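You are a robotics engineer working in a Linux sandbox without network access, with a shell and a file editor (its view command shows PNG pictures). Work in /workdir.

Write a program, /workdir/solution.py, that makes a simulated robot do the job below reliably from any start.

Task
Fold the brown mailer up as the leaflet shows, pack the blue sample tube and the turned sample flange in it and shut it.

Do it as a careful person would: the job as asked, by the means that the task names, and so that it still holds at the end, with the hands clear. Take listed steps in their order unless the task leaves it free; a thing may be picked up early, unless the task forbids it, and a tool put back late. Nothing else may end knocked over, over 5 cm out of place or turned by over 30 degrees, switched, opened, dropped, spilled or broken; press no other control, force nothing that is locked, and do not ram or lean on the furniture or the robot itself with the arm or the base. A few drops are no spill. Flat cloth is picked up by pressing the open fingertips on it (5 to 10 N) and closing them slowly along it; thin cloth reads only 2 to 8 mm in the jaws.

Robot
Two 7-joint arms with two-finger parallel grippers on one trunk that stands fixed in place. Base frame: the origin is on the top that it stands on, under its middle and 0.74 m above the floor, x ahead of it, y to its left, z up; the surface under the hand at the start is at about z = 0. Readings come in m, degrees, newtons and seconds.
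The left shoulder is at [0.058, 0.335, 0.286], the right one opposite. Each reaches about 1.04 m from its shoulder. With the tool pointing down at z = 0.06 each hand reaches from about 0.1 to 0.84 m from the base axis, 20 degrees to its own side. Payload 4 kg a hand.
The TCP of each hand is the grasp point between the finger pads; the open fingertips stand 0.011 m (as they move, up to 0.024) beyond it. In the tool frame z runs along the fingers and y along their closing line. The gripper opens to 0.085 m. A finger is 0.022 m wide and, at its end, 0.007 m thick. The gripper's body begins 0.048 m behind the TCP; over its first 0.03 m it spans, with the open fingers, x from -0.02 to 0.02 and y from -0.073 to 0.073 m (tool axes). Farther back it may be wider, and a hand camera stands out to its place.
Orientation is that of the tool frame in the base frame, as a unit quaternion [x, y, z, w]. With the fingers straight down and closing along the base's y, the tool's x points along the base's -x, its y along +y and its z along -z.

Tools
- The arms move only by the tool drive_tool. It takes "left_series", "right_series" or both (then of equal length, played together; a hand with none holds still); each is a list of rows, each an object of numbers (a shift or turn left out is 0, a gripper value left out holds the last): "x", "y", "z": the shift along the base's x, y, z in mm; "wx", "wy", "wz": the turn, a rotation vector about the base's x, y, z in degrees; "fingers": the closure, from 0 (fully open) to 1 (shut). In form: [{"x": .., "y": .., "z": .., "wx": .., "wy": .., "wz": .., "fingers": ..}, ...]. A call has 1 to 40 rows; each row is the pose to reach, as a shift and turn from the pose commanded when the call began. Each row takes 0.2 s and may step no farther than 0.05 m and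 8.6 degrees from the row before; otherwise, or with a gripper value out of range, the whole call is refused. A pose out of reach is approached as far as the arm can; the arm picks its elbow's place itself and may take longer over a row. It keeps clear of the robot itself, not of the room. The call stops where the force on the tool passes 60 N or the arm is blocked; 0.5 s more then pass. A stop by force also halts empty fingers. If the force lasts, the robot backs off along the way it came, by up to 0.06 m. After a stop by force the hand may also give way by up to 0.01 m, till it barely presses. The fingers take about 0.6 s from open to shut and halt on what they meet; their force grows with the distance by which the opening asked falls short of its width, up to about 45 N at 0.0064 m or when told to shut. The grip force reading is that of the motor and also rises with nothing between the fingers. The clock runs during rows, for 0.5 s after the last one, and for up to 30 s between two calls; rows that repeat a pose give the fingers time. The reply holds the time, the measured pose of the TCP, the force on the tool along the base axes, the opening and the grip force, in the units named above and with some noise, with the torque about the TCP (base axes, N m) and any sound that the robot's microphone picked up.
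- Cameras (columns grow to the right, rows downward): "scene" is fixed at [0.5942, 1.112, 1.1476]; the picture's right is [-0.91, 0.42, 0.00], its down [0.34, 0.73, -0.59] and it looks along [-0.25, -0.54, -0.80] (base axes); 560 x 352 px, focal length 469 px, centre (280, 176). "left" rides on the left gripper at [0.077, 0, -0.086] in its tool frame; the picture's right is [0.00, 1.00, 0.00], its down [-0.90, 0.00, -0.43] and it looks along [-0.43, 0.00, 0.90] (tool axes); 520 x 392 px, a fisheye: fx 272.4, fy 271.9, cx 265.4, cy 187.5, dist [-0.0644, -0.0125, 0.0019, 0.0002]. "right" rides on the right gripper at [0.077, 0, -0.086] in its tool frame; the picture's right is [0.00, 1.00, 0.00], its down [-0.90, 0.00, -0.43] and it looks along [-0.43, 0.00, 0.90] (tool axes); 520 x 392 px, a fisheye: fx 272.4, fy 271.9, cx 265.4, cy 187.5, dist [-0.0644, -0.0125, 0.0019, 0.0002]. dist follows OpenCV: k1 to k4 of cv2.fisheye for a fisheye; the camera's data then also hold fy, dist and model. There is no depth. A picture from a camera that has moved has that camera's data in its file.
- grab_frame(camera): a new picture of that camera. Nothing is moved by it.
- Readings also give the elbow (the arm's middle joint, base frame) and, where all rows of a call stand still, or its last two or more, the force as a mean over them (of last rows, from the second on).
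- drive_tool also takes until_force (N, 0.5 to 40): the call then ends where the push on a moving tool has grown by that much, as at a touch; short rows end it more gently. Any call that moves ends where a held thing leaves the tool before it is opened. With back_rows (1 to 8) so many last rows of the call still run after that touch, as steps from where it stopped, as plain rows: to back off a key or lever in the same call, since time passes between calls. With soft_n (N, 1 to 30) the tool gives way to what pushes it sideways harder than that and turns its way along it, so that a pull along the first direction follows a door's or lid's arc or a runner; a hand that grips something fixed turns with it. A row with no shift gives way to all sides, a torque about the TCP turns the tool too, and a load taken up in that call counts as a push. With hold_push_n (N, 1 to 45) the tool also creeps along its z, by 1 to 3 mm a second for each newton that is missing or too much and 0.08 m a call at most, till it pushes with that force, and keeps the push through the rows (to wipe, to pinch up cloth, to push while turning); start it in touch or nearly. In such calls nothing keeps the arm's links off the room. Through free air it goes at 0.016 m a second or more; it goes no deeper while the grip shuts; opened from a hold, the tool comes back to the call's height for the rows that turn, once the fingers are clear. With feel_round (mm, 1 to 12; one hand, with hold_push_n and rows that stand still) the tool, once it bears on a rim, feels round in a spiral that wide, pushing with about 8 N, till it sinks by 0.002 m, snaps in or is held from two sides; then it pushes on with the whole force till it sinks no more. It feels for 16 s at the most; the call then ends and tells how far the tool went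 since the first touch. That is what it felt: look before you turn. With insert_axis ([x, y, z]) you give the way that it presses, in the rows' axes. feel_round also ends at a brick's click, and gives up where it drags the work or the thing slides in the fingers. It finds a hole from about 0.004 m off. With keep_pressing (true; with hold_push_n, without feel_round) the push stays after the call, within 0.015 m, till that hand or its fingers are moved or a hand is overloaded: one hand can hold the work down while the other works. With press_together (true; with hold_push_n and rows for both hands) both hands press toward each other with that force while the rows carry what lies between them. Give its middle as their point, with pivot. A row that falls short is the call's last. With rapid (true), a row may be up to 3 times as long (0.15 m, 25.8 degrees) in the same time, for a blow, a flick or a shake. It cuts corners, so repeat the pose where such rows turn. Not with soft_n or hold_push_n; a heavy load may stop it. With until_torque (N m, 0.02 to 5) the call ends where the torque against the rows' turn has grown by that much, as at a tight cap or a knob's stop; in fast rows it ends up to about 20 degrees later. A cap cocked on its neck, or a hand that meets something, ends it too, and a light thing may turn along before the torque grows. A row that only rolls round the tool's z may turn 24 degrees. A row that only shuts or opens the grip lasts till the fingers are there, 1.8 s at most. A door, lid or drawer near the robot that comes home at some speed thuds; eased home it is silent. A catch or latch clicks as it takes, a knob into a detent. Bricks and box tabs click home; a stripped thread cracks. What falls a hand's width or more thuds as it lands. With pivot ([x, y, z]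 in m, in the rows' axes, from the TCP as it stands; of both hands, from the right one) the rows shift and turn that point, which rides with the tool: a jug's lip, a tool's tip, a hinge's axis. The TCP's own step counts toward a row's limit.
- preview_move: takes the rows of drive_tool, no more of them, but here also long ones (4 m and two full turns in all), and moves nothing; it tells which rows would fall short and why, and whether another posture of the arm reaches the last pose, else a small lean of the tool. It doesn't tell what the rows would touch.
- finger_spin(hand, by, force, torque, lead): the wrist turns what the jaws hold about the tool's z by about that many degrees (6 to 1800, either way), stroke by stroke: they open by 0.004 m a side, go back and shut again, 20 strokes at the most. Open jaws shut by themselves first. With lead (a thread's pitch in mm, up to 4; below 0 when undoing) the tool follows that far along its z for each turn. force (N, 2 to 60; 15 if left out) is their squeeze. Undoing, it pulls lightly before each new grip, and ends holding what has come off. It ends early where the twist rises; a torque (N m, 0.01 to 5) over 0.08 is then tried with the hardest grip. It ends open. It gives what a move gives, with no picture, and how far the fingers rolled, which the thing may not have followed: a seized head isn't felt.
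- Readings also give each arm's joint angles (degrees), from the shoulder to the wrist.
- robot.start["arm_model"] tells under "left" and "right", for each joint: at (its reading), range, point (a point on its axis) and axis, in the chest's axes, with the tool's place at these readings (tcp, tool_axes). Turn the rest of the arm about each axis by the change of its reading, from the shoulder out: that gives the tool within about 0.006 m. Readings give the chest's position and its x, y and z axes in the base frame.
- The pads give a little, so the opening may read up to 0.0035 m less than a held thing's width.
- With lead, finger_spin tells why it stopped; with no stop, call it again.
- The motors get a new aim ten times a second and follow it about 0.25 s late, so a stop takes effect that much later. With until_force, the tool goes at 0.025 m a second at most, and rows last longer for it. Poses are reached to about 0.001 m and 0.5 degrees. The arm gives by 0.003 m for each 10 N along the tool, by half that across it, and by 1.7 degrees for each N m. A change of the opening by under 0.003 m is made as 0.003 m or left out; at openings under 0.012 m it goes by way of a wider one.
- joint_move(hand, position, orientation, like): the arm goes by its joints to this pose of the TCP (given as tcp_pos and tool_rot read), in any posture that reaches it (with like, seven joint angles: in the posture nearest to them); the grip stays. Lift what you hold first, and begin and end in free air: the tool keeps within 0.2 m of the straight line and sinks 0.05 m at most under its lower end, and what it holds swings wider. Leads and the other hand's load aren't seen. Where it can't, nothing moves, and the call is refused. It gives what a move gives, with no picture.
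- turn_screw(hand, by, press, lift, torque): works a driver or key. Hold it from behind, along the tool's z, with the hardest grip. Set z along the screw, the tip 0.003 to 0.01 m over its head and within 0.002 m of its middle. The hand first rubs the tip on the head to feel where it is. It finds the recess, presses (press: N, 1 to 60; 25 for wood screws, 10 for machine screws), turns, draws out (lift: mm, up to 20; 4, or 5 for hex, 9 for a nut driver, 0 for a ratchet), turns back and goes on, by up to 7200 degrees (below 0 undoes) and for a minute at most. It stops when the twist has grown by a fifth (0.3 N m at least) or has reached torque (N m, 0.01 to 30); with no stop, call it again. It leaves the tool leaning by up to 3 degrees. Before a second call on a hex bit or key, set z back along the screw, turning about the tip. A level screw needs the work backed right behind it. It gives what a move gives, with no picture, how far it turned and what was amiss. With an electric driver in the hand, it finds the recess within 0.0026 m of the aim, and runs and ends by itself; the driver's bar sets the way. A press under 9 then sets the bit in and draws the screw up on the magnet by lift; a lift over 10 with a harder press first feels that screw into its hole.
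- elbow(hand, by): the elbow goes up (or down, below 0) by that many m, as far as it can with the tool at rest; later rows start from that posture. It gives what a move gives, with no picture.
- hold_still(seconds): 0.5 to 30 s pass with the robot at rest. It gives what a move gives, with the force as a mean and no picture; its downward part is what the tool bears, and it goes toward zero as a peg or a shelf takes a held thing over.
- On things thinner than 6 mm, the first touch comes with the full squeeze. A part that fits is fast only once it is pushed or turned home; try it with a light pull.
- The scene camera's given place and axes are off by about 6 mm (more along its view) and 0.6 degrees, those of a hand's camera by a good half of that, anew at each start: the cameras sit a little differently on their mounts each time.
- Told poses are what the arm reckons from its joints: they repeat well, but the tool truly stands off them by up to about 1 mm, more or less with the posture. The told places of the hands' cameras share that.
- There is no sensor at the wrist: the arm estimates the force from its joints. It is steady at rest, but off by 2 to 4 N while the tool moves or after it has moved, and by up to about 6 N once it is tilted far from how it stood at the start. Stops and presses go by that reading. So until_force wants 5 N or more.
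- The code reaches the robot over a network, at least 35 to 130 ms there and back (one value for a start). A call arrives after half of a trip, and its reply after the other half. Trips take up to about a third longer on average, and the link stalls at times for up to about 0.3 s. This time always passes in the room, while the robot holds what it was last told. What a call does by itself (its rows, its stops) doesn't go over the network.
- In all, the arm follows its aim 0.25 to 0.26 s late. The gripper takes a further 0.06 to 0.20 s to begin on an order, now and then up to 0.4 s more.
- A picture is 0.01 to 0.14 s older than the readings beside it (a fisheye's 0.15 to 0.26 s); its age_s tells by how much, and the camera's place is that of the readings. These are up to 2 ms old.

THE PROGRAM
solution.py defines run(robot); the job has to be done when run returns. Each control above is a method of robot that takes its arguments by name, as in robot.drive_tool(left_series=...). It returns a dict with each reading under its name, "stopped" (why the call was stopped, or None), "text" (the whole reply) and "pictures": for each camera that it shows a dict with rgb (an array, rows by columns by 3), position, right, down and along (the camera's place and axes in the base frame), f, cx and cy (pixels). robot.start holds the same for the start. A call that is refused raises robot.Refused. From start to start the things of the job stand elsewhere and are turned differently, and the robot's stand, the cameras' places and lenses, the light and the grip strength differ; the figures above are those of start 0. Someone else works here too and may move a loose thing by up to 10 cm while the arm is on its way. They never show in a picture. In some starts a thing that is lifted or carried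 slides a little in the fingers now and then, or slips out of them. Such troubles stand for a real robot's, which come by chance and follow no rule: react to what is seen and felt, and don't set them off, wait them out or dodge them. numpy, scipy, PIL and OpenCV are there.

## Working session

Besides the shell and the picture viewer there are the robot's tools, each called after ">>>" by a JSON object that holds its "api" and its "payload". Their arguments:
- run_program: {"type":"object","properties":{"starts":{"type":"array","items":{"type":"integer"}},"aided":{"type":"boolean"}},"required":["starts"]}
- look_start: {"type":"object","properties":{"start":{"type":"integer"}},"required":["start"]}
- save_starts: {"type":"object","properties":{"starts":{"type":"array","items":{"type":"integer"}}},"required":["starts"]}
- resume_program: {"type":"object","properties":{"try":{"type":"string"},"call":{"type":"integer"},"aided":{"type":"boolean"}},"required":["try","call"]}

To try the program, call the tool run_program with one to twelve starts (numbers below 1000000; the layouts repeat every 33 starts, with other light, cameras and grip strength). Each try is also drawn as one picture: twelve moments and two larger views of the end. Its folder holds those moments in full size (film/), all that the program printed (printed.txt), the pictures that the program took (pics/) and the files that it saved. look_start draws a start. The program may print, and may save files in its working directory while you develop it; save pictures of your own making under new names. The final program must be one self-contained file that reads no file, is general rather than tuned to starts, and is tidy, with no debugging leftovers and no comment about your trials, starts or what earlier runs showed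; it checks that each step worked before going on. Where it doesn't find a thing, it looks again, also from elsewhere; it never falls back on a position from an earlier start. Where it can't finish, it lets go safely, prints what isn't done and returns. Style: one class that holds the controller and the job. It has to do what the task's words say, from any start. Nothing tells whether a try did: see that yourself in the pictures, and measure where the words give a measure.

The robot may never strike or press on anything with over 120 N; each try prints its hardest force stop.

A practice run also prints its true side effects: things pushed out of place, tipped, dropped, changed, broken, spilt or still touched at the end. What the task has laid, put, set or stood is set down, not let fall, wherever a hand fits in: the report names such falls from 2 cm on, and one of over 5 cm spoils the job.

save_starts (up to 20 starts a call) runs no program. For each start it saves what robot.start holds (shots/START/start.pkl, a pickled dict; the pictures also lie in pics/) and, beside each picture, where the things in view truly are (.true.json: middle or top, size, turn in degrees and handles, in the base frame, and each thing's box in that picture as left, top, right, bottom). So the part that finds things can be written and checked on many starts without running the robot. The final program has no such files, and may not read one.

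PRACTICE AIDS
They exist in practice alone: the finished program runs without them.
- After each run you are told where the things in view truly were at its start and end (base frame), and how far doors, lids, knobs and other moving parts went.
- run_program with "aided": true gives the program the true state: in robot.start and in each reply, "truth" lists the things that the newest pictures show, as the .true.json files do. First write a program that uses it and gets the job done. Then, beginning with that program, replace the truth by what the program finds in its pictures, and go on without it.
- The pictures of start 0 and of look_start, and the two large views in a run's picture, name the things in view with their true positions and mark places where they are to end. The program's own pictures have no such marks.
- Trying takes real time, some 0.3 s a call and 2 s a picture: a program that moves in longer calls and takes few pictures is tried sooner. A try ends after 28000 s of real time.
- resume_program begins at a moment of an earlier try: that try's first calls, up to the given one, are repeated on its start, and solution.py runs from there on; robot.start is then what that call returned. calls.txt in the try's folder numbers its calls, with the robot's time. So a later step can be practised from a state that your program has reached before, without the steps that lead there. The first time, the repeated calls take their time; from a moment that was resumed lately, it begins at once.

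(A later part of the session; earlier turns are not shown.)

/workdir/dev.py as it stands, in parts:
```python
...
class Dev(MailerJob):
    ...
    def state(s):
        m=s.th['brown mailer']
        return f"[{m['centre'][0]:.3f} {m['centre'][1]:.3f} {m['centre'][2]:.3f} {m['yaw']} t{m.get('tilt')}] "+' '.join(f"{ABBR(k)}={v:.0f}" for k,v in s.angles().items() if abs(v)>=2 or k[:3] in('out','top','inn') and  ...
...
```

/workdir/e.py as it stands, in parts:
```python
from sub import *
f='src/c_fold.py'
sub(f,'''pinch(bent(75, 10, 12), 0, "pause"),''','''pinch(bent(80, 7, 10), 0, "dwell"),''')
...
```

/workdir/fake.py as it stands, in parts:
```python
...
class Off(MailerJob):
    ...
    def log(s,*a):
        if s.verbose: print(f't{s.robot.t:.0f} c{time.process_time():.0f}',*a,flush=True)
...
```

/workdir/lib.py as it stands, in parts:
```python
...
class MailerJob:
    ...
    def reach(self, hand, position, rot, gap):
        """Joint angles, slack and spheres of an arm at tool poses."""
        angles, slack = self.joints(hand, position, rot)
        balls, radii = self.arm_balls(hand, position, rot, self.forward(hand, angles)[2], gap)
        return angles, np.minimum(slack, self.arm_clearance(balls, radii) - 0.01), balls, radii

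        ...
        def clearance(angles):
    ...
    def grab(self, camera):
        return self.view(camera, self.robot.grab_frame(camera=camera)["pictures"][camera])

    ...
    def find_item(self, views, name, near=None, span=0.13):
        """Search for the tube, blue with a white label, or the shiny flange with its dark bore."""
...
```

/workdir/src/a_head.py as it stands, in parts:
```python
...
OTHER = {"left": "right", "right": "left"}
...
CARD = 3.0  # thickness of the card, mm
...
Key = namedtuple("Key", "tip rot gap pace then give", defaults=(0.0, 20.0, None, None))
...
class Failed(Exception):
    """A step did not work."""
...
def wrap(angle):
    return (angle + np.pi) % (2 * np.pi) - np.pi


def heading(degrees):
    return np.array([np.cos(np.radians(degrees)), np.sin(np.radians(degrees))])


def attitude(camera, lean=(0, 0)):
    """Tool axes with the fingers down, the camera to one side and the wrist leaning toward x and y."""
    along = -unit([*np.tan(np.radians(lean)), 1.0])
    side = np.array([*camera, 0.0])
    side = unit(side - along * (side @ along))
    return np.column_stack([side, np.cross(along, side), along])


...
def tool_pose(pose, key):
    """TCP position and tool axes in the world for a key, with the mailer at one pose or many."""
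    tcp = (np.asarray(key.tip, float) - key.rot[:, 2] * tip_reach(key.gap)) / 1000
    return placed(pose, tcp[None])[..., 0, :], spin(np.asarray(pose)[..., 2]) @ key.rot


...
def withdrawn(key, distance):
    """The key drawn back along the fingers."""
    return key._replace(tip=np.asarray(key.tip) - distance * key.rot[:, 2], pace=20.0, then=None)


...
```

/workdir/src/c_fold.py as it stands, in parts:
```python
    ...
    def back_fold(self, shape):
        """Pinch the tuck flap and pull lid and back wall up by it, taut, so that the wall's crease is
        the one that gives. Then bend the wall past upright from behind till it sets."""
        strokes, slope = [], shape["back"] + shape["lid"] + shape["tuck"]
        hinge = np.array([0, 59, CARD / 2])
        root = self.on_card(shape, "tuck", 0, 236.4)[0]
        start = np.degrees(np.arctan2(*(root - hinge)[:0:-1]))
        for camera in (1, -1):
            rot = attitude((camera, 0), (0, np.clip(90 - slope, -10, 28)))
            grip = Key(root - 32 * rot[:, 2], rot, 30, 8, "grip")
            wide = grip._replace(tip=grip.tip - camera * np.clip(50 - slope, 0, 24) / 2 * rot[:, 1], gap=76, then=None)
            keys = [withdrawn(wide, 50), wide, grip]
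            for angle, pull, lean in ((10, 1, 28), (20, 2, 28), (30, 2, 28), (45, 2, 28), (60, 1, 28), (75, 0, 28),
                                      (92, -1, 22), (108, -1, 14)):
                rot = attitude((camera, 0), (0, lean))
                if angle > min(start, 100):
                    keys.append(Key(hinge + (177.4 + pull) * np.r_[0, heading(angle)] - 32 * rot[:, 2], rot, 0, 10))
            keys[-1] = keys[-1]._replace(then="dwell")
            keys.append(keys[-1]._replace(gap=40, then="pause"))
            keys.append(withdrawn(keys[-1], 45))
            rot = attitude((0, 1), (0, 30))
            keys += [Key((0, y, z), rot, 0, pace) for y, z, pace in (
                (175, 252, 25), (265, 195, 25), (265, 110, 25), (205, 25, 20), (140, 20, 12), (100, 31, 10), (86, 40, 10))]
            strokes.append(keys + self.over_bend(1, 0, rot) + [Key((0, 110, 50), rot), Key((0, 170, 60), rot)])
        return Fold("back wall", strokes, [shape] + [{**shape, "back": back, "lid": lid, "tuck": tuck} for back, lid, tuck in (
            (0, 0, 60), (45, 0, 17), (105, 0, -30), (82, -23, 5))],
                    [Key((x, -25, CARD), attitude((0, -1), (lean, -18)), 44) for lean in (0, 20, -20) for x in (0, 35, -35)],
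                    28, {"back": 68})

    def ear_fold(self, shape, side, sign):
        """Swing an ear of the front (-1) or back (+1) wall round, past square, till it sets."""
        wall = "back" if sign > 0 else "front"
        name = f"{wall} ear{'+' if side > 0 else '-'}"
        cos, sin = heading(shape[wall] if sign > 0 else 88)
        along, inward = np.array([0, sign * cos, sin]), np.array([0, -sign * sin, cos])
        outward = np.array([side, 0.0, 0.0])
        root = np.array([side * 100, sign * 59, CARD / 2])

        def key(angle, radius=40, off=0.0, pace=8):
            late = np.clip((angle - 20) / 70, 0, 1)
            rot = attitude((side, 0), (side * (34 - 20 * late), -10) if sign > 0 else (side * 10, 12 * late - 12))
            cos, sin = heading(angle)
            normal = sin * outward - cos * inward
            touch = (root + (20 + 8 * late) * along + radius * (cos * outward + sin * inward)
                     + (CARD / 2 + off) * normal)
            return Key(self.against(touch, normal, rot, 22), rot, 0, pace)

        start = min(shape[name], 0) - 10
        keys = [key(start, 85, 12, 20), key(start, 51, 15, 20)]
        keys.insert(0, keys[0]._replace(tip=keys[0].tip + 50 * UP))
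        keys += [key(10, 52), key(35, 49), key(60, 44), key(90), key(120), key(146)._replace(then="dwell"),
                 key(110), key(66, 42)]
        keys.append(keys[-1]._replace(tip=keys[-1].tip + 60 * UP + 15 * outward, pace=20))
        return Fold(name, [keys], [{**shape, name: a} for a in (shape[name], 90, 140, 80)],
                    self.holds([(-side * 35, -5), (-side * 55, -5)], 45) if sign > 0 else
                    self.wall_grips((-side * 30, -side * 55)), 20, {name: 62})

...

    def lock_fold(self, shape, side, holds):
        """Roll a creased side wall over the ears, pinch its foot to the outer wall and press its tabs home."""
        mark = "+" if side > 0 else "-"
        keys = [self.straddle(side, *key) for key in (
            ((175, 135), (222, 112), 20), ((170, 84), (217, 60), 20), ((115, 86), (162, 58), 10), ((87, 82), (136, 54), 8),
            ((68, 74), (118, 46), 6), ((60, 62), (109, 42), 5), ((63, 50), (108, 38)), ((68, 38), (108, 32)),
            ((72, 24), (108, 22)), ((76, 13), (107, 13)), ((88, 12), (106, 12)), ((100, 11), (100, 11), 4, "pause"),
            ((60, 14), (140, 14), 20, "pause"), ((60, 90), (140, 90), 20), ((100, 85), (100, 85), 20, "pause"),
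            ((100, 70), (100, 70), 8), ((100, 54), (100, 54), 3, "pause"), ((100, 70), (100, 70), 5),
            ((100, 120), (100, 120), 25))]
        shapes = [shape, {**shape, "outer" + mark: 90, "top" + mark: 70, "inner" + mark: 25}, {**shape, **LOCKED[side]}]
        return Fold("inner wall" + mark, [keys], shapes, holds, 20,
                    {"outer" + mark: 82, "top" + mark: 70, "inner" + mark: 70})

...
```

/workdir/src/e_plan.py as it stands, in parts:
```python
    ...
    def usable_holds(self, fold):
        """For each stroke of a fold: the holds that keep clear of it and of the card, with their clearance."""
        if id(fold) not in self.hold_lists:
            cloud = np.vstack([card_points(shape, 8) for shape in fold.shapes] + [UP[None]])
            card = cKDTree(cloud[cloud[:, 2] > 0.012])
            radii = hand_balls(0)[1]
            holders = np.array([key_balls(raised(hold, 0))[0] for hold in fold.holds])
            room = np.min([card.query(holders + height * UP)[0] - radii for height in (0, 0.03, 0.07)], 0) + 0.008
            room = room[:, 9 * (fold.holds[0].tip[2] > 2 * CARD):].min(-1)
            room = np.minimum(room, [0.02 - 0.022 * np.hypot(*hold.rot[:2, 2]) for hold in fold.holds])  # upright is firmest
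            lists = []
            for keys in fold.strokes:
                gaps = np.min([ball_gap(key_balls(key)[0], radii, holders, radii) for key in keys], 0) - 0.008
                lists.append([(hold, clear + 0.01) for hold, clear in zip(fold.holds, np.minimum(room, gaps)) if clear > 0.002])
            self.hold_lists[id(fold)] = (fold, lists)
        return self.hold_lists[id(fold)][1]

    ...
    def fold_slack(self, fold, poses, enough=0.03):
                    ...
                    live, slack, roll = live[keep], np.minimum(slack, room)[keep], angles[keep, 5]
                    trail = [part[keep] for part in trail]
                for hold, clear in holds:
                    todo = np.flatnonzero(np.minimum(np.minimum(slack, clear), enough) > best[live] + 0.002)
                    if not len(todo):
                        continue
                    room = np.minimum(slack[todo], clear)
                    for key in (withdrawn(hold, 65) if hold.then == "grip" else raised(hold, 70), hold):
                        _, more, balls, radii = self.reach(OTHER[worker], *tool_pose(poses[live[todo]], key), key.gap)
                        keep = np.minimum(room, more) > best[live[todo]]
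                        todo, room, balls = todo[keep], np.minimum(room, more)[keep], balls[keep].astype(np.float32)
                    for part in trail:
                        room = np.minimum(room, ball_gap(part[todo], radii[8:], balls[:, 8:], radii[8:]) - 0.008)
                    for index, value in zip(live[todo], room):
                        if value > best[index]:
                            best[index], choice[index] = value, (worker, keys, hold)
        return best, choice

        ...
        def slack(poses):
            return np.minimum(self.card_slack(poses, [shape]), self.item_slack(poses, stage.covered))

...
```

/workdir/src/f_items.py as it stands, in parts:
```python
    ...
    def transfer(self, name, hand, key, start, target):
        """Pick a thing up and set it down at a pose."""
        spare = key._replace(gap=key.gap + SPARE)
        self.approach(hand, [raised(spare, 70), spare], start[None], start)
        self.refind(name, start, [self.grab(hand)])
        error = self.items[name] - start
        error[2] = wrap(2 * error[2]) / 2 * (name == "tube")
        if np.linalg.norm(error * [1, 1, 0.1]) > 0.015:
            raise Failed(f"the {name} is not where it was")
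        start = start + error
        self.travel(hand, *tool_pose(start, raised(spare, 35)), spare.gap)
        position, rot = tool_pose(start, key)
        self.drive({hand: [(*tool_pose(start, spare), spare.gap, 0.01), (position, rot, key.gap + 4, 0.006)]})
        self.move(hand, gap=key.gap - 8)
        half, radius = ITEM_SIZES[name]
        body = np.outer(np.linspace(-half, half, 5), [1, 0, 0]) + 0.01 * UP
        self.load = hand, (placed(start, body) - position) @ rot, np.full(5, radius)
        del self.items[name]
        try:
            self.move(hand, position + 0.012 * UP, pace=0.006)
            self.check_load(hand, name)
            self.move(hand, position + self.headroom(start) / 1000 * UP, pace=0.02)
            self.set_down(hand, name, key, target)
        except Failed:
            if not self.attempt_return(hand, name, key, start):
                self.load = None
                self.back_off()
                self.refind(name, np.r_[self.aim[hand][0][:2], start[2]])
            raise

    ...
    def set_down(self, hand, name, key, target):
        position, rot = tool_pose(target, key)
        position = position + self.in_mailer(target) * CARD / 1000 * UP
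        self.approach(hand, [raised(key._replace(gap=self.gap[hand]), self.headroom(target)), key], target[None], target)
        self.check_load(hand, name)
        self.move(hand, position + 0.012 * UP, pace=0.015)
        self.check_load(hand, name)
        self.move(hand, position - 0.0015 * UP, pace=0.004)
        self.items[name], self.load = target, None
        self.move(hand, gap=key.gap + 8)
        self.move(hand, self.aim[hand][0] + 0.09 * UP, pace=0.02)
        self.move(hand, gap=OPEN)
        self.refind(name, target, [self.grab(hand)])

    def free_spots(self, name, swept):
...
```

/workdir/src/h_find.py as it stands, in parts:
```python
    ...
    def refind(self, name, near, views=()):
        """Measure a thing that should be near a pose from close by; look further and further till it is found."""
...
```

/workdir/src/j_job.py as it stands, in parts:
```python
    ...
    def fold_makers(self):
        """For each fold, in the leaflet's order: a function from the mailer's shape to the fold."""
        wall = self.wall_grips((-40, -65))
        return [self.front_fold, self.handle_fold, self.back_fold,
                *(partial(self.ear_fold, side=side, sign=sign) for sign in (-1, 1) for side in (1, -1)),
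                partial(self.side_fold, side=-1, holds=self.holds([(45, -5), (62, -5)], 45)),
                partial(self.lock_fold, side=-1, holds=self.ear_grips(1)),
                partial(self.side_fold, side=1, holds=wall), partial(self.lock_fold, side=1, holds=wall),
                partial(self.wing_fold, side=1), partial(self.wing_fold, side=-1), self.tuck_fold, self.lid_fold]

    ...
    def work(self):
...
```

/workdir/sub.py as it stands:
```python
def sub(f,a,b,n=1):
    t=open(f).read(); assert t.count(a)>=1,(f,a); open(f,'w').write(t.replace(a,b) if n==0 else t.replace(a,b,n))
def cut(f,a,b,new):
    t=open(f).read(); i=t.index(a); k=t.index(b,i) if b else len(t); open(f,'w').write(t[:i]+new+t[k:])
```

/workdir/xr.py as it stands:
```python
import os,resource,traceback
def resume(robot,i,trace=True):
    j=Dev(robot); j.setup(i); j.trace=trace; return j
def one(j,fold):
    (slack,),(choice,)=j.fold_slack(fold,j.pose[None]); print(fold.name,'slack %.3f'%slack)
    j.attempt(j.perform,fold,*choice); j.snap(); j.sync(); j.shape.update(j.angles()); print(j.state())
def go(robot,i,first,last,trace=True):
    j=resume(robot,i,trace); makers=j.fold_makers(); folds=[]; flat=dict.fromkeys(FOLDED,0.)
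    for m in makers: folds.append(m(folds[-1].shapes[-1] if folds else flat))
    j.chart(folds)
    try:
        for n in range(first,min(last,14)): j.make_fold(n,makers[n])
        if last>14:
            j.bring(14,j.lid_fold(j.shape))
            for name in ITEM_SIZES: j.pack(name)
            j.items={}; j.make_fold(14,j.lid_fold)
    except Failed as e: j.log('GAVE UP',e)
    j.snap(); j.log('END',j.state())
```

```bash
cd /workdir; export OMP_NUM_THREADS=1; cat src/g_see.py src/h_find.py src/i_fit.py
```

```text
    # ---- Pictures

    def robot_balls(self, hands=HANDS):
        """Spheres that cover arms, their columns and the mast."""
        posts = [(x, y, z, 0.058) for x, y, top in self.shoulder.values() for z in np.linspace(0.03, top + 0.03, 9)]
        posts += [(-0.015, 0, z, 0.035) for z in np.arange(0.1, 0.4, 0.03)] + [(0.005, 0, z, 0.06) for z in (0.03, 0.08)]
        arms = [self.present_balls(hand) for hand in hands]
        return (np.vstack([centres for centres, _ in arms] + [np.array(posts)[:, :3]]),
                np.concatenate([radii + 0.006 for _, radii in arms] + [np.array(posts)[:, 3]]))

    def view(self, camera, picture):
        """A picture with maps of what its pixels look like: 1 for yes, -1 for no, 0 where the robot is in the way.

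        Colours count relative to the table's dark mat, which takes out the camera's cast and gain.
        """
        view = self.remounted({**picture, "camera": camera, "told": told_place(picture)}, self.mounts[camera])
        directions = rays(view, 4)
        seen = ~hidden(view["position"], directions @ view["axes"].T, *self.robot_balls()) & (directions[..., 2] > 0.5)
        seen = cv2.resize(seen.astype(np.float32), view["rgb"].shape[1::-1]) > 0.9
        colour = cv2.GaussianBlur(view["rgb"].astype(np.float32), (0, 0), 0.7) + 2
        warmth, light = np.log(colour[..., 0] / colour[..., 2]), np.log(colour.mean(-1))
        ahead = np.zeros_like(seen)
        pixels = project(view, lattice((0.3, 0.5, 0), (0.004, 0.004, 1)) + [0.3, 0.1, 0])
        ahead[tuple(np.clip(pixels[:, ::-1], 0, np.array(seen.shape) - 1).astype(int).T)] = True
        ahead &= seen
        dark = ahead & (light < np.percentile(light[ahead], 25) + 0.3)
        warmth -= self.casts.setdefault(camera, np.median(warmth[dark]))
        neutral = seen & (np.abs(warmth) < 0.15)
        light -= np.percentile(light[neutral & ahead if (neutral & ahead).sum() > 300 else neutral], 35)
        mat = np.minimum((0.2 - np.abs(warmth)) / 0.06, (0.55 - np.abs(light + 0.1)) / 0.12)
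        relief = cv2.morphologyEx(cv2.GaussianBlur(light, (0, 0), 0.9), cv2.MORPH_GRADIENT, np.ones((5, 5)))
        card = np.minimum((warmth - 0.34) / 0.08, (light + 0.9) / 0.2)
        maps = {"mat": mat, "plain": np.minimum(mat, (0.2 - relief) / 0.05), "card": card,
                "ground": np.maximum(mat, card), "blue": (-0.35 - warmth) / 0.15,
                "pale": np.minimum((light - 0.4) / 0.15, (0.3 - np.abs(warmth)) / 0.08)}
        return {**view, "seen": seen.astype(np.float32), "colour": np.moveaxis(colour, -1, 0),
                **{kind: np.clip(maps[kind], -1, 1) * seen for kind in maps}}

    @staticmethod
    def remounted(view, mount):
        """The view with its camera shifted (mm) and turned (degrees) in its own axes from where it is told to be."""
        position, axes = view["told"]
        return {**view, "position": position + axes @ mount[:3] / 1000, "axes": axes @ turn(mount[3:], 1)}

    def grab(self, camera):
        return self.view(camera, self.robot.grab_frame(camera=camera)["pictures"][camera])

    def look(self, points, earlier=(), hands=HANDS):
        """A view from where a hand's camera shows some points best, and not as earlier views did.

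        It comes in a list, which is empty if no camera can show them.
        """
        points = points[np.linspace(0, len(points) - 1, min(len(points), 70)).astype(int)]
        targets = [points.mean(0)] + list(points[self.random.choice(len(points), 5 * (np.ptp(points[:, :2], axis=0).max() > 0.7))])
        rots = np.array([attitude(heading(roll), lean * heading(side)) for roll in range(0, 360, 30)
                         for lean in (0, 20, 35) for side in range(0, 360, 45 if lean else 360)])
        options = {}
        for hand in hands:
            offset, axes = self.eye[hand]
            gaze = rots @ axes @ GAZE
            places = np.vstack([target - distance * gaze for target in targets for distance in (0.24, 0.32, 0.42, 0.52)])
            turned = np.resize(rots, (len(places), 3, 3))
            costs = self.travel_costs(hand, places - turned @ offset, turned)
            places, turned, costs = (part[np.isfinite(costs)] for part in (places, turned, costs))
            sight = points - places[:, None]
            x, y, z = np.moveaxis(sight @ turned @ axes, -1, 0)
            shown = (np.abs(x) < z) & (y > -0.65 * z) & (y < 0.07 * z)
            for part in np.array_split(np.arange(len(places)), 1 + len(places) // 500):
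                shown[part] &= ~hidden(places[part], unit(sight[part]), *self.robot_balls([OTHER[hand]]))
            gain = (shown / (0.3 + np.linalg.norm(sight, axis=-1))).mean(-1)
            for view in earlier:
                alike = np.einsum("nij,ij->n", turned @ axes, view["axes"]) / 3
                gain *= (1 - 0.6 * np.exp(8 * (turned @ axes @ GAZE @ (view["axes"] @ GAZE) - 1))) * (
                    1 - 0.3 * np.maximum(alike, 0) * (view["camera"] == hand))
            costs[gain < 0.02] = np.inf
            options[hand] = (places - turned @ offset, turned, 0.05 * costs - np.log(gain + 1e-3))
        for hand in sorted(options, key=lambda hand: options[hand][2].min(initial=np.inf)):
            if self.travel_to_best(hand, *options[hand], OPEN):
                return [self.grab(hand)]
        return []

    # ---- Finding things

    @staticmethod
    def evidence(views, kind, points):
        """How much points look like a kind of surface in the views that show them, from -1 to 1."""
        total = count = 0.0
        for view in views:
            pixels = project(view, points)
            total, count = total + sampled(view[kind], pixels), count + sampled(view["seen"], pixels)
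        return total / np.maximum(count, 1)

    def search(self, views, template, middle, spans, step, rounds=3):
        """The pose near a middle at which a template of (kind, points, weight) fits best, and its score."""
        size = max(np.linalg.norm(points[:, :2], axis=1).max() for _, points, _ in template)
        spans = np.array(spans, float)
        for _ in range(rounds):
            steps = np.array([step, step, step / size])
            poses = composed(np.array(middle, float), lattice(spans, steps))
            low, high = poses[:, :2].min(0) - size - step, poses[:, :2].max(0) + size + step
            scores = np.zeros(len(poses))
            for kind, points, weight in template:
                if len(poses) < 1000:
                    scores += weight * self.evidence(views, kind, placed(poses, points)).mean(-1)
                    continue
                levels, layer = np.unique(np.round(points[:, 2] / step), return_inverse=True)
                x, y, z = np.meshgrid(*map(np.arange, low, high, (step / 2, step / 2)), levels * step, indexing="ij")
                field = self.evidence(views, kind, np.stack([x, y, z], axis=-1))
                for part in np.array_split(np.arange(len(poses)), 1 + len(poses) // 4000):
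                    cells = ((placed(poses[part], points)[..., :2] - low) / (step / 2) + 0.5).astype(int)
                    scores[part] += weight * field[cells[..., 0], cells[..., 1], layer].mean(-1)
            middle, spans, step = poses[scores.argmax()], np.minimum(spans, 1.3 * steps), step / 2.5
        return middle, scores.max() / sum(abs(weight) for _, _, weight in template)

    def find_table(self, views):
        """The table's dark top stands out from the floor along its near edge and at its ends."""
        def edge(outset):
            points = box_rim(0.4 + outset, 0.7 + outset, 0, 0.04)
            return points[points[:, 0] < 0.1]
        template = [("mat", np.vstack([edge(-0.01), edge(-0.04)]), 1), ("mat", np.vstack([edge(0.01), edge(0.04)]), -1),
                    ("mat", lattice((0.3, 0.6, 0), (0.1, 0.1, 1)), 0.3)]
        return self.search(views, template, (0.35, 0.05, 0), (0.3, 0.5, np.radians(70)), 0.03, 4)

    def find_leaflet(self, views):
        """The leaflet leans on a stand on the far half of the table and has a pale margin."""
        def on_sheet(grow):
            along, up, _ = box_rim(0.21 + grow, 0.1485 + grow, 0, 0.025).T
            return np.column_stack([along, 0.453 * (up + 0.1485) - 0.0965, np.maximum(0.891 * (up + 0.1485), 0)])
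        beside = on_sheet(0.014)
        template = [("pale", on_sheet(-0.007), 1), ("pale", beside[beside[:, 2] < 0.12], -0.7)]
        return self.search(views, template, composed(self.table, np.array([0.2, 0, -np.pi / 2])),
                           (0.45, 0.16, np.radians(30)), 0.014)

    def find_mailer(self, views, near=None):
        """Search all the table for the flat blank, or the mailer in its present shape round a pose."""
        points = card_points(self.shape, 24)
        template = [("card", points, 1)]
        if near is not None:
            return self.search(views, template, near, (0.13, 0.13, np.radians(45)), 0.014)
        rim = card_points({}, 15, filled=False) * [1.1, 1.1, 1] - [0, 0.008, 0]
        rim = rim[cKDTree(card_points({}, 6)).query(rim)[0] > 0.01]
        return self.search(views, template + [("card", rim, -0.5)], self.table, (0.4, 0.66, np.pi), 0.025, 4)

    def find_item(self, views, name, near=None, span=0.13):
        """Search for the tube, blue with a white label, or the shiny flange with its dark bore."""
        if name == "tube":
            ends = lattice((0.003, 0.006, 0), (0.003, 0.003, 1)) + [0.05, 0, 0.018]
            template = [("blue", np.vstack([ends, ends * [-1, 1, 1]]), 1),
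                        ("pale", lattice((0.03, 0.003, 0), (0.005, 0.003, 1)) + 0.019 * UP, 0.7),
                        ("ground", box_rim(0.054, 0.008, 0.017, 0.005), -0.7), ("ground", box_rim(0.062, 0.018, 0.01, 0.008), 0.7)]
        else:
            template = [("pale", np.vstack([circle(0.0235, 0.012), circle(0.019, 0.012), circle(0.011, 0.018)]), 1),
                        ("pale", circle(0.006, 0.018), -0.3), ("pale", circle(0.028, 0.012), -0.5),
                        ("ground", circle(0.024, 0.012), -0.5), ("ground", np.vstack([circle(0.03, 0.012), circle(0.036, 0.012)]), 0.7)]
        turns = np.pi / 2 * (name == "tube")
        if near is None:
            return self.search(views, template, self.table, (0.39, 0.69, turns), 0.008)
        return self.search(views, template, near, (span, span, turns), 0.005)
    def survey(self):
        """Look at all of the table, calibrate the cameras on the blank and find everything."""
        views = [self.view(camera, picture) for camera, picture in self.robot.start["pictures"].items()]
        self.table = self.find_table(views)[0]
        self.leaflet = self.find_leaflet(views)[0]
        for hand in HANDS:
            self.move(hand, np.maximum(self.aim[hand][0], [-9, -9, 0.33]))
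            self.straighten(hand)
        cells = placed(self.table, lattice((0.3, 0.66, 0), (0.03, 0.03, 1)))
        cells = cells[(self.room_distance(cells) > 0.02) & (self.trunk_distance(cells) > 0.03)]
        for _ in range(5):
            unseen = cells[~self.shown(views, cells, 0.003)]
            if len(unseen) > 0.03 * len(cells):
                views += self.look(unseen)
        views.append(self.grab("scene"))
        self.table = self.find_table(views)[0]
        self.leaflet = self.find_leaflet(views)[0]
        self.pose, score = self.find_mailer(views)
        if score < 0.4:
            raise Failed("the mailer is not to be found")
        close = []
        for hand in HANDS * 3:
            close += self.look(placed(self.pose, card_points({}, 20, filled=False)), close, [hand])
        close.append(self.grab("scene"))
        self.pose = self.fit(close, self.find_mailer(close, self.pose)[0], {}, {}, calibrate=True)[0]
        views = [self.remounted(view, self.mounts[view["camera"]]) for view in views + close]
        self.leaflet = self.find_leaflet(views)[0]
        for name in ITEM_SIZES:
            self.refind(name, self.find_item(views, name)[0])
        self.map_clutter(views)

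    @staticmethod
    def shown(views, points, grain):
        """Which points some view shows with pixels no coarser than a length."""
        return np.any([(sampled(view["seen"], project(view, points)) > 0.9)
                       & (np.linalg.norm(points - view["position"], axis=-1) < grain * view["f"]) for view in views], axis=0)

    def map_clutter(self, views):
        """Keep away from wherever no view shows the bare mat, unless it is something known that is there."""
        points = placed(self.table, TABLE_CELLS)
        bare = np.max([sampled(view["plain"], project(view, points)) * self.shown([view], points, 0.0035)
                       for view in views], axis=0) > 0.2
        known = np.minimum.reduce([
            cKDTree(placed(self.pose, card_points({}, 8))).query(points)[0], self.item_distance(points),
            self.room_distance(points), self.trunk_distance(points) - 0.04, self.table_margin(points) - 0.01]) < 0.03
        blobs, _ = ndimage.label(ndimage.binary_closing(~bare & ~known))
        taken = (blobs > 0) & (np.bincount(blobs.ravel())[blobs] > 3)
        if taken.any():
            self.clutter = ndimage.distance_transform_edt(~taken) / 100

    def refind(self, name, near, views=()):
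        """Measure a thing that should be near a pose from close by; look further and further till it is found."""
        views = list(views)
        for span in (0.03, 0.03, 0.13, 0.13, None, None, None, None):
            if views:
                pose, score = self.find_item(views, name, near if span else None, span)
                near = pose if score > 0.4 else near
                if score > 0.5 and self.shown(views, pose[None] * [1, 1, 0], 0.0017)[0]:
                    self.items[name] = pose
                    return
            around = placed(near, lattice((span or 0.3, span or 0.3, 0), [(span or 0.3) / 4] * 3))
            views += self.look(around[self.table_margin(around) > -0.03], views)
        raise Failed(f"the {name} is not to be found")

    def glance(self, hand):
        pass

    def locate(self, creases=()):
        pass
    # ---- Measuring the mailer

    @staticmethod
    def rims(pose, shape):
        """World points round all panels, on the card's two faces."""
        frames = panel_frames(shape)
        return placed(pose, np.concatenate(
            [RIMS[name] @ frames[name][0].T + frames[name][1] for name in PANELS], axis=1) / 1000)

    @staticmethod
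    def cover(view, pixels, scale=1):
        """The part of a picture that panels cover whose rims lie at some pixels."""
        mask = np.zeros(np.multiply(view["seen"].shape, scale), np.uint8)
        corners = np.round(((pixels + 0.5) * scale - 0.5) * 16).astype(np.int32)
        for rim in np.split(corners, RIM_ENDS[:-1], axis=1):
            for face in (*rim, rim.sum(0) // 2):
                cv2.fillPoly(mask, [face], 1, shift=4)
        return mask

    def contour(self, view, rims, reach):
        """Match the outline of the model with the edge of the card in a view, within some pixels.

        Returns the (face, index) of the rim points, their normals and where along those the edge is.
        """
        pixels = project(view, rims)
        middle = pixels.mean(0)
        normals = unit((middle[RIM_NEXT] - middle[RIM_LAST]) @ [[0, 1], [-1, 0]] + 1e-9)
        mask = self.cover(view, pixels, 3)
        found = []
        for normal in (normals, -normals):
            face = ((pixels[1] - pixels[0]) * normal).sum(-1) > 0
            outer = pixels[face.astype(int), np.arange(len(face))]
            line = outer[:, None] + np.array([-1.0, 0.8, 2.0, 3.5])[:, None] * normal[:, None]
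            good = (((sampled(mask, line * 3 + 1) > 0) == [True, False, False, False]).all(-1)
                    & (sampled(view["seen"], line) > 0.9).all(-1) & RIM_SMOOTH)
            found.append((face[good].astype(int), np.flatnonzero(good), normal[good], outer[good]))
        face, index, normal, outer = map(np.concatenate, zip(*found))
        steps = np.arange(-reach - 3, reach + 3.1, 0.5)
        line = outer[:, None] + steps[:, None] * normal[:, None]
        card = sampled(view["card"], line)
        change = np.linalg.norm([np.gradient(sampled(layer, line), axis=1) for layer in view["colour"]], axis=0)
        fits = np.minimum(card[:, :-12], -card[:, 12:]) > 0.2
        peak = (fits * change[:, 6:-6] * np.exp(-(steps[6:-6] / reach) ** 2)).argmax(-1) + 6
        rows, window = np.arange(len(peak))[:, None], peak[:, None] + np.arange(-3, 4)
        offset = (change[rows, window] ** 2 * steps[window]).sum(-1) / ((change[rows, window] ** 2).sum(-1) + 1e-9)
        good = fits.any(-1)
        return (face[good], index[good]), normal[good], ((outer * normal).sum(-1) + offset)[good]

    def fit(self, views, pose, shape, spreads, calibrate=False):
        """Fit the mailer's pose and crease angles, each within its spread, to its outline in some views.

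        Returns them, with the uncertainty of the pose (mm) and of the angles. To calibrate is to fit
        and keep the mounts of the cameras, too.
        """
        cameras = list(self.mounts) if calibrate else []
        start = np.concatenate([pose * 1000, [shape.get(name, 0.0) for name in spreads], np.zeros(3 + 6 * len(cameras))])
        prior = np.concatenate([[50, 50, 200], list(spreads.values()), [0.3] * 3] + [
            np.repeat([3.5, 0.35], 3) * (1.8 if camera == "scene" else 1) for camera in cameras])

        def unpack(values):
            angles, swell, mounts = np.split(values[3:], [len(spreads), len(spreads) + 3])
            mounts = {**self.mounts, **dict(zip(cameras, mounts.reshape(-1, 6)))}
            return values[:3] / 1000, {**shape, **dict(zip(spreads, angles))}, dict(zip(mounts, swell)), mounts

        def misses(values):
            pose, shape, swell, mounts = unpack(values)
            rims = self.rims(pose, shape)
            return np.concatenate([(project(self.remounted(view, mounts[view["camera"]]), rims[index]) * normal).sum(-1)
                                   + swell[view["camera"]] - edge for view, (index, normal, edge) in zip(views, matches)])

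        values = start.copy()
        for reach in (14, 10, 7, 5, 4, 3, 3):
            *state, _, mounts = unpack(values)
            matches = [self.contour(self.remounted(view, mounts[view["camera"]]), self.rims(*state), reach) for view in views]
            miss = misses(values)
            slopes = np.column_stack([(misses(values + 0.1 * step) - miss) / 0.1 for step in np.eye(len(values))])
            trust = np.concatenate([np.full(len(edge), 0.1 if view["camera"] == "scene" and not calibrate else 1.0)
                                    for view, (_, _, edge) in zip(views, matches)])
            step = np.zeros(len(values))
            for _ in range(4):
                weight = trust / (1 + ((miss + slopes @ step) / (0.25 * reach)) ** 2)
                spread = np.linalg.inv(slopes.T * weight @ slopes + np.diag(prior ** -2.0))
                step = spread @ ((start - values) / prior ** 2 - slopes.T @ (weight * miss))
            values += step
        pose, shape, _, self.mounts = unpack(values)
        doubt = np.sqrt(np.diag(spread))
        self.debug = (matches, misses(values), values)
        return pose, shape, np.linalg.norm(doubt[:3] * [1, 1, 0.15]), dict(zip(spreads, doubt[3:]))
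```

```bash
cd /workdir; export OMP_NUM_THREADS=1; python - <<'E'
from sub import *
# firm holds
sub('src/e_plan.py','''room = np.minimum(room, [0.02 - 0.022 * np.hypot(*hold.rot[:2, 2]) for hold in fold.holds])  # upright is firmest''',
 '''room = np.minimum(room, [0.02 - 0.0009 * fold.force * np.hypot(*hold.rot[:2, 2]) for hold in fold.holds])''')
sub('src/e_plan.py','''the holds that keep clear of it and of the card, with their clearance."""''','''the holds that keep clear of it and of the card, with their slack.

        A hand that has to press hard does so best upright.
        """''')
sub('src/e_plan.py','''                        _, more, balls, radii = self.reach(OTHER[worker], *tool_pose(poses[live[todo]], key), key.gap)
''','''                        position, rot = tool_pose(poses[live[todo]], key)
                        _, more, balls, radii = self.reach(OTHER[worker], position, rot, key.gap)
                        stretch = np.linalg.norm((position - self.shoulder[OTHER[worker]])[:, :2], axis=1)
                        more = np.minimum(more, 0.3 * (0.92 - 0.005 * fold.force - stretch))  # a long arm is soft
''')
sub('src/c_fold.py','''((10, 1, 28), (20, 2, 28), (30, 2, 28), (45, 2, 28), (60, 1, 28), (75, 0, 28),
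                                      (92, -1, 22), (108, -1, 14))''','''((10, -1, 28), (20, -1, 28), (30, 0, 28), (45, 0, 28), (60, 0, 28), (75, -1, 28),
                                      (92, -1, 22), (110, -2, 14))''')
cut('src/c_fold.py','''    @staticmethod
    def ear_grips(''','''    @staticmethod
    def wall_grips(''','''    @staticmethod
    def ear_grips(shape, side):
        """Ways to pinch a back ear and stand the back wall upright with it."""
        def key(back, lean, camera, gap):
            cos, sin = heading(back)
            return Key(np.array([side * 102, 59 + 22 * cos - 29 * sin, 22 * sin + 29 * cos + CARD / 2]),
                       attitude((0, camera), (0, lean + (76 - back) / 2)), gap, 15, "grip")
        return [key(shape["back"], lean, camera, 40)._replace(give=withdrawn(key(90, lean, camera, 0), -3)._replace(pace=4))
                for camera in (-1, 1) for lean in (0, -12, 12, -25)]

''')
sub('src/c_fold.py','def lock_fold(self, shape, side, holds):','def lock_fold(self, shape, side, holds=None):')
sub('src/c_fold.py','''[keys], shapes, holds, 20,
                    {"outer" + mark: 82''','''[keys], shapes, holds or self.ear_grips(shape, -side), 0,
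                    {"outer" + mark: 82''')
sub('src/j_job.py','partial(self.lock_fold, side=-1, holds=self.ear_grips(1)),','partial(self.lock_fold, side=-1),')
sub('src/c_fold.py','''self.wall_grips((-side * 30, -side * 55)), 20, {name: 62})''','''self.wall_grips((-side * 30, -side * 55)), 10 + 10 * sign, {name: 62})''')
# hover view only as a check
sub('src/f_items.py','''        self.refind(name, start, [self.grab(hand)])
        error = self.items[name] - start
        error[2] = wrap(2 * error[2]) / 2 * (name == "tube")
        if np.linalg.norm(error * [1, 1, 0.1]) > 0.015:
            raise Failed(f"the {name} is not where it was")
        start = start + error
''','''        if self.has_moved(name, start, self.grab(hand)):
            self.refind(name, start)
            raise Failed(f"the {name} is not where it was")
''')
sub('src/f_items.py','''        self.refind(name, target, [self.grab(hand)])
''','''        self.refind(name, target)
''')
sub('src/h_find.py','''    def glance(self, hand):
        pass
''','''    def has_moved(self, name, pose, view):
        """Whether a view fails to show a thing to pack where it is thought to be."""
        found, score = self.find_item([view], name, pose, 0.03)
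        error = found - pose
        error[2] = wrap(2 * error[2]) / 2 * (name == "tube")
        return score < 0.3 or np.linalg.norm(error * [1, 1, 0.05]) > 0.011

    def glance(self, hand):
        pass
''')
E
cat > x.py <<'E'
def run(robot):
    j=Dev(robot); j.tag='survey'; j.trace=True
    try: j.work(); j.log('DONE',j.state())
    except Failed as e: j.log('FAILED',e,j.state())
    except Exception: j.log('CRASH',traceback.format_exc())
E
python build.py dev.py xr.py x.py; python t9.py 0; cat sim.py | head -60
```

```text
front wall cells>3mm 387 >15 181 >25 0 free 8889 here finite 370 min 238 moved finite 8897
handle cells>3mm 257 >15 150 >25 0 free 5189 here finite 212 min 200 moved finite 5124
back wall cells>3mm 194 >15 81 >25 0 free 5006 here finite 184 min 161 moved finite 4940
front ear+ cells>3mm 383 >15 248 >25 166 free 6064 here finite 346 min 154 moved finite 6059
front ear- cells>3mm 470 >15 287 >25 191 free 6124 here finite 430 min 130 moved finite 6120
back ear+ cells>3mm 740 >15 394 >25 121 free 6175 here finite 653 min 125 moved finite 6171
back ear- cells>3mm 671 >15 382 >25 145 free 6188 here finite 545 min 114 moved finite 6184
side wall- cells>3mm 415 >15 268 >25 0 free 6209 here finite 335 min 114 moved finite 6208
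inner wall- cells>3mm 419 >15 245 >25 97 free 6969 here finite 396 min 98 moved finite 6965
side wall+ cells>3mm 386 >15 231 >25 102 free 7377 here finite 366 min 80 moved finite 7342
inner wall+ cells>3mm 556 >15 368 >25 246 free 8305 here finite 530 min 69 moved finite 8254
wing+ cells>3mm 333 >15 186 >25 103 free 8688 here finite 279 min 54 moved finite 8592
wing- cells>3mm 403 >15 264 >25 185 free 8930 here finite 233 min 35 moved finite 8790
tuck flap cells>3mm 1625 >15 964 >25 632 free 9156 here finite 1547 min 2 moved finite 8964
lid cells>3mm 338 >15 146 >25 0 free 8958 here finite 338 min 2 moved finite 8828
351.08301966867873 [0.04]
"""offline crash test of solution.py with drawn pictures: python sim.py START [failrate]"""
import sys,os,json,pickle,time,importlib.util,resource
from fake import *
SH={'front wall':'front','back wall':'back','lid':'lid','tuck flap':'tuck','left front ear':'front ear-','right front ear':'front ear+','left back ear':'back ear-','right back ear':'back ear+','left outer wall':'outer-','left wall top':'top-','left inner wall':'inner-','right outer wall':'outer+','right wall top':'top+','right inner wall':'inner+','left lid wing':'wing-','right lid wing':'wing+'}
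NM={'tube':'blue sample tube','flange':'turned sample flange'}
class World(Fake):
    def __init__(s,i):
        super().__init__(i); th=truth(i); P=lambda n:np.array([*th[n]['centre'][:2],np.radians(th[n]['yaw'])])
        s.table=np.array(json.load(open('tables.json'))[str(i)]); s.pose=P('brown mailer'); s.leaflet=P('leaflet'); s.shape=dict.fromkeys(FOLDED,0.)
        s.items={k:P(n) for k,n in NM.items() if n in th}; s.items.setdefault('flange',np.array([0.009,0.189,0])); s.held=None
        s.rng=np.random.default_rng(i); s.pics=dict(s.start['pictures']); s.eye={}
        for h in HANDS:
            p,R=s.cmd[h]; c,A=told_place(s.pics[h]); s.eye[h]=((c-p)@R,R.T@A)
        s.start={**s.start,'pictures':{c:s.draw(c) for c in s.pics},'truth':s.truth()}
    def truth(s):
        T=lambda n,p:{'name':n,'centre':[p[0],p[1],0.002],'yaw':round(float(np.degrees(p[2])),1)}
        return [T('brown mailer',s.pose),T('leaflet',s.leaflet)]+[T(NM[k],p) for k,p in s.items.items()]+[{'name':'brown mailer '+k,'now':s.shape[v]} for k,v in SH.items()]
    def reply(s):
        r=super().reply(); r['truth']=s.truth(); r['text']=s.__dict__.pop('sound','')
        for h in HANDS: r[h+'_opening']=max(s.gap[h],ITEM_WIDTHS[s.held[1]]-1 if s.held and s.held[0]==h else 3)/1000
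        for h in HANDS:
            p,R=s.cmd[h]; t=local(s.pose,p+R[:,2]*tip_reach(s.gap[h])/1000)
            if s.shape['outer+']>80 and 0.09<abs(t[0])<0.12 and abs(t[1])<0.05 and s.gap[h]>45: r[h+'_wrist_force']=[0,0,3000*max(0,0.065+0.011*abs(R[2,0])-t[2])]
        return r
    def drive_tool(s,**kw):
        super().drive_tool(**kw)
        for h in HANDS:
            p,R=s.cmd[h]; tip=p+R[:,2]*0.02
            for k,q in s.items.items():
                if not s.held and s.gap[h]<ITEM_WIDTHS[k]-3 and np.linalg.norm(tip-[q[0],q[1],0.01])<0.022: s.held=(h,k,(np.array([q[0],q[1],0.01])-p)@R,spin(q[2])[:,0]@R)
            if s.held and s.held[0]==h:
                k=s.held[1]; c=p+R@s.held[2]; d=R@s.held[3]; s.items[k]=np.array([c[0],c[1],np.arctan2(d[1],d[0])])
                if s.gap[h]>ITEM_WIDTHS[k]+2: s.held=None
        return s.reply()
    def draw(s,c):
        pic=dict(s.pics[c])
        if c!='scene':
            p,R=s.cmd[c]; A=R@s.eye[c][1]; pic.update(position=p+R@s.eye[c][0],right=A[:,0],down=A[:,1],along=A[:,2])
        v={**pic,'axes':told_place(pic)[1],'position':np.array(pic['position'])}; d=rays(v,1)@v['axes'].T
        hit=v['position']+d*(v['position'][2]/np.maximum(-d[...,2],1e-3))[...,None]
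        on=(np.abs(local(s.table,hit)[...,:2])<[0.4,0.7]).all(-1); im=np.where(on[...,None],np.uint8([58,60,62]),np.uint8([170,155,130])).copy()
        def poly(P,col,hull=False):
            q=np.round(np.clip(project(v,P),-3000,3000)*16).astype(np.int32); cv2.fillPoly(im,[cv2.convexHull(q) if hull else q],col,cv2.LINE_AA,4)
        a,u,_=box_rim(0.21,0.1485,0,0.02).T; poly(placed(s.leaflet,np.column_stack([a,0.453*(u+0.1485)-0.0965,0.891*(u+0.1485)])),(200,198,190))
        rims=MailerJob.rims(s.pose,s.shape); things=[]
        for n,r in zip(PANELS,np.split(rims,RIM_ENDS[:-1],axis=1)):
            k=0.75+0.25*abs(panel_frames(s.shape)[n][0][2,2]); far=9 if r[...,2].max()<0.01 else np.linalg.norm(r.mean((0,1))-v['position'])
            things+=[(far,f,(165*k,122*k,75*k),False) for f in (r[0],r[1],r.mean(0))]
        for k,q in s.items.items():
            far=np.linalg.norm(q*[1,1,0]-v['position'])
            if k=='tube': things+=[(far,placed(q,np.vstack([box_rim(.055,.0095,z,.005) for z in(0,.019)])),(25,70,150),True),(far-1e-4,placed(q,box_rim(.04,.006,.019,.005)),(220,220,220),True)]
            else: things+=[(far,placed(q,np.vstack([circle(.026,0),circle(.026,.007),circle(.013,.018)])),(170,170,170),True),(far-1e-4,placed(q,circle(.006,.018)),(50,50,50),True)]
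        for _,P,col,hull in sorted(things,key=lambda t:-t[0]): poly(P,col,hull)
        pic['rgb']=np.clip(im+s.rng.normal(size=im.shape[:2])[...,None]*1.5,0,255).astype(np.uint8); return pic
    def grab_frame(s,camera): s.t+=0.2; return {**s.reply(),'pictures':{camera:s.draw(camera)}}
def main(i,rate=0.):
    w=World(i); sp=importlib.util.spec_from_file_location('sol','/workdir/solution.py'); m=importlib.util.module_from_spec(sp); sp.loader.exec_module(m); J=m.MailerJob
    os.makedirs(f'/tmp/sim{i}',exist_ok=True); os.chdir(f'/tmp/sim{i}'); os.system('rm -f *'); rng=w.rng
    init,stroke,push,let_go,perform=J.__init__,J.stroke,J.push,J.let_go,J.perform; now={}
    def _init(s,r): init(s,r); w.job=s
```

```bash
cd /workdir; export OMP_NUM_THREADS=1; (timeout 550 python sim.py 13 > /tmp/s13.txt 2>&1 &) ; timeout 550 python sim.py 0 > /tmp/s0.txt 2>&1; sleep 5; tail -3 /tmp/s0.txt /tmp/s13.txt; grep -v "  k[0-9]" /tmp/sim0/steps.txt | cut -c1-130 | tail -60;  grep -v "  k[0-9]" /tmp/sim13/steps.txt | grep -v "  at " | cut -c1-100 | tail -22
```

```text
30 t47   refind tube -2,-1,0
33 t51   refind flange 2,4,0
33 t51 rub left 32,158,3 6 [ 0.314  0.468 -2.024]
47 t72   at -7,9,-1 
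47 t72 rub left -150,27,3 4 [ 0.277  0.495 -2.04 ]
61 t93   at 0,-2,0 
61 t93 push left -98,258,0 11 [ 0.245  0.468 -2.656]
76 t123   at -20,-7,0 
76 t123 push left -204,-65,0 8 [ 0.296  0.436 -3.076]
88 t145   at -21,2,-1 
88 t145 push left -204,-65,0 4 [ 0.325  0.411 -3.276]
101 t165   at 0,-7,1 
101 t165 push left -246,0,0 3 [ 0.284  0.42  -3.142]
113 t180   at -3,1,-1 
113 t180 rub right 0,145,3 2 [ 0.287  0.401 -3.159]
127 t199   at 6,1,0 
127 t199 FRONT WALL left [ 0.282  0.4   -3.164] slack 0.006 k -30,-142,30 hold 0,35,3 0,88,-47 0,-47,-88
134 t213 TROUBLE the right hand finds nothing to press on None
144 t225   at 0,0,0 
144 t225 FRONT WALL left [ 0.282  0.4   -3.164] slack 0.006 k -30,-142,30 hold 0,35,3 0,88,-47 0,-47,-88
148 t229 TROUBLE the right hand finds nothing to press on None
159 t245   at 0,0,0 
159 t245 FRONT WALL left [ 0.282  0.4   -3.164] slack 0.006 k -30,-142,30 hold 0,35,3 0,88,-47 0,-47,-88
163 t250 TROUBLE the right hand finds nothing to press on None
174 t265   at 0,0,0 
174 t265 FAILED the front wall does not stay folded [0.282 0.400 0.002 -181.3 tNone] o-=0 t-=0 i-=0 o+=0 t+=0 i+=0
33 t59   refind tube 2,1,0
36 t64   refind flange 4,1,0
36 t64 transfer tube left -21,0,-98 [0.281 0.425 1.326] [0.285 0.601 0.   ]
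52 t83   refind tube -3,-1,-1
52 t83 rub right 131,19,3 3 [0.152 0.149 0.367]
65 t100 push right 204,-65,0 8 [0.139 0.207 0.787]
79 t121 rub right 150,27,3 4 [0.172 0.171 0.801]
92 t138 rub right 150,27,3 3 [0.191 0.144 0.799]
105 t154 FRONT WALL left [0.189 0.141 0.806] slack 0.009 k 30,-142,30 hold 0,35,3 0,100,0 0,0,-100
112 t166 TROUBLE the right hand finds nothing to press on None
120 t173 FRONT WALL left [0.189 0.141 0.806] slack 0.009 k 30,-142,30 hold 0,35,3 0,100,0 0,0,-100
124 t178 TROUBLE the right hand finds nothing to press on None
132 t185 FRONT WALL left [0.189 0.141 0.806] slack 0.009 k 30,-142,30 hold 0,35,3 0,100,0 0,0,-100
137 t191 TROUBLE the right hand finds nothing to press on None
145 t199 FAILED the front wall does not stay folded [0.189 0.141 0.002 46.2 tNone] o-=0 t-=0 i-=0 o+
tail: option used in invalid context -- 3
```

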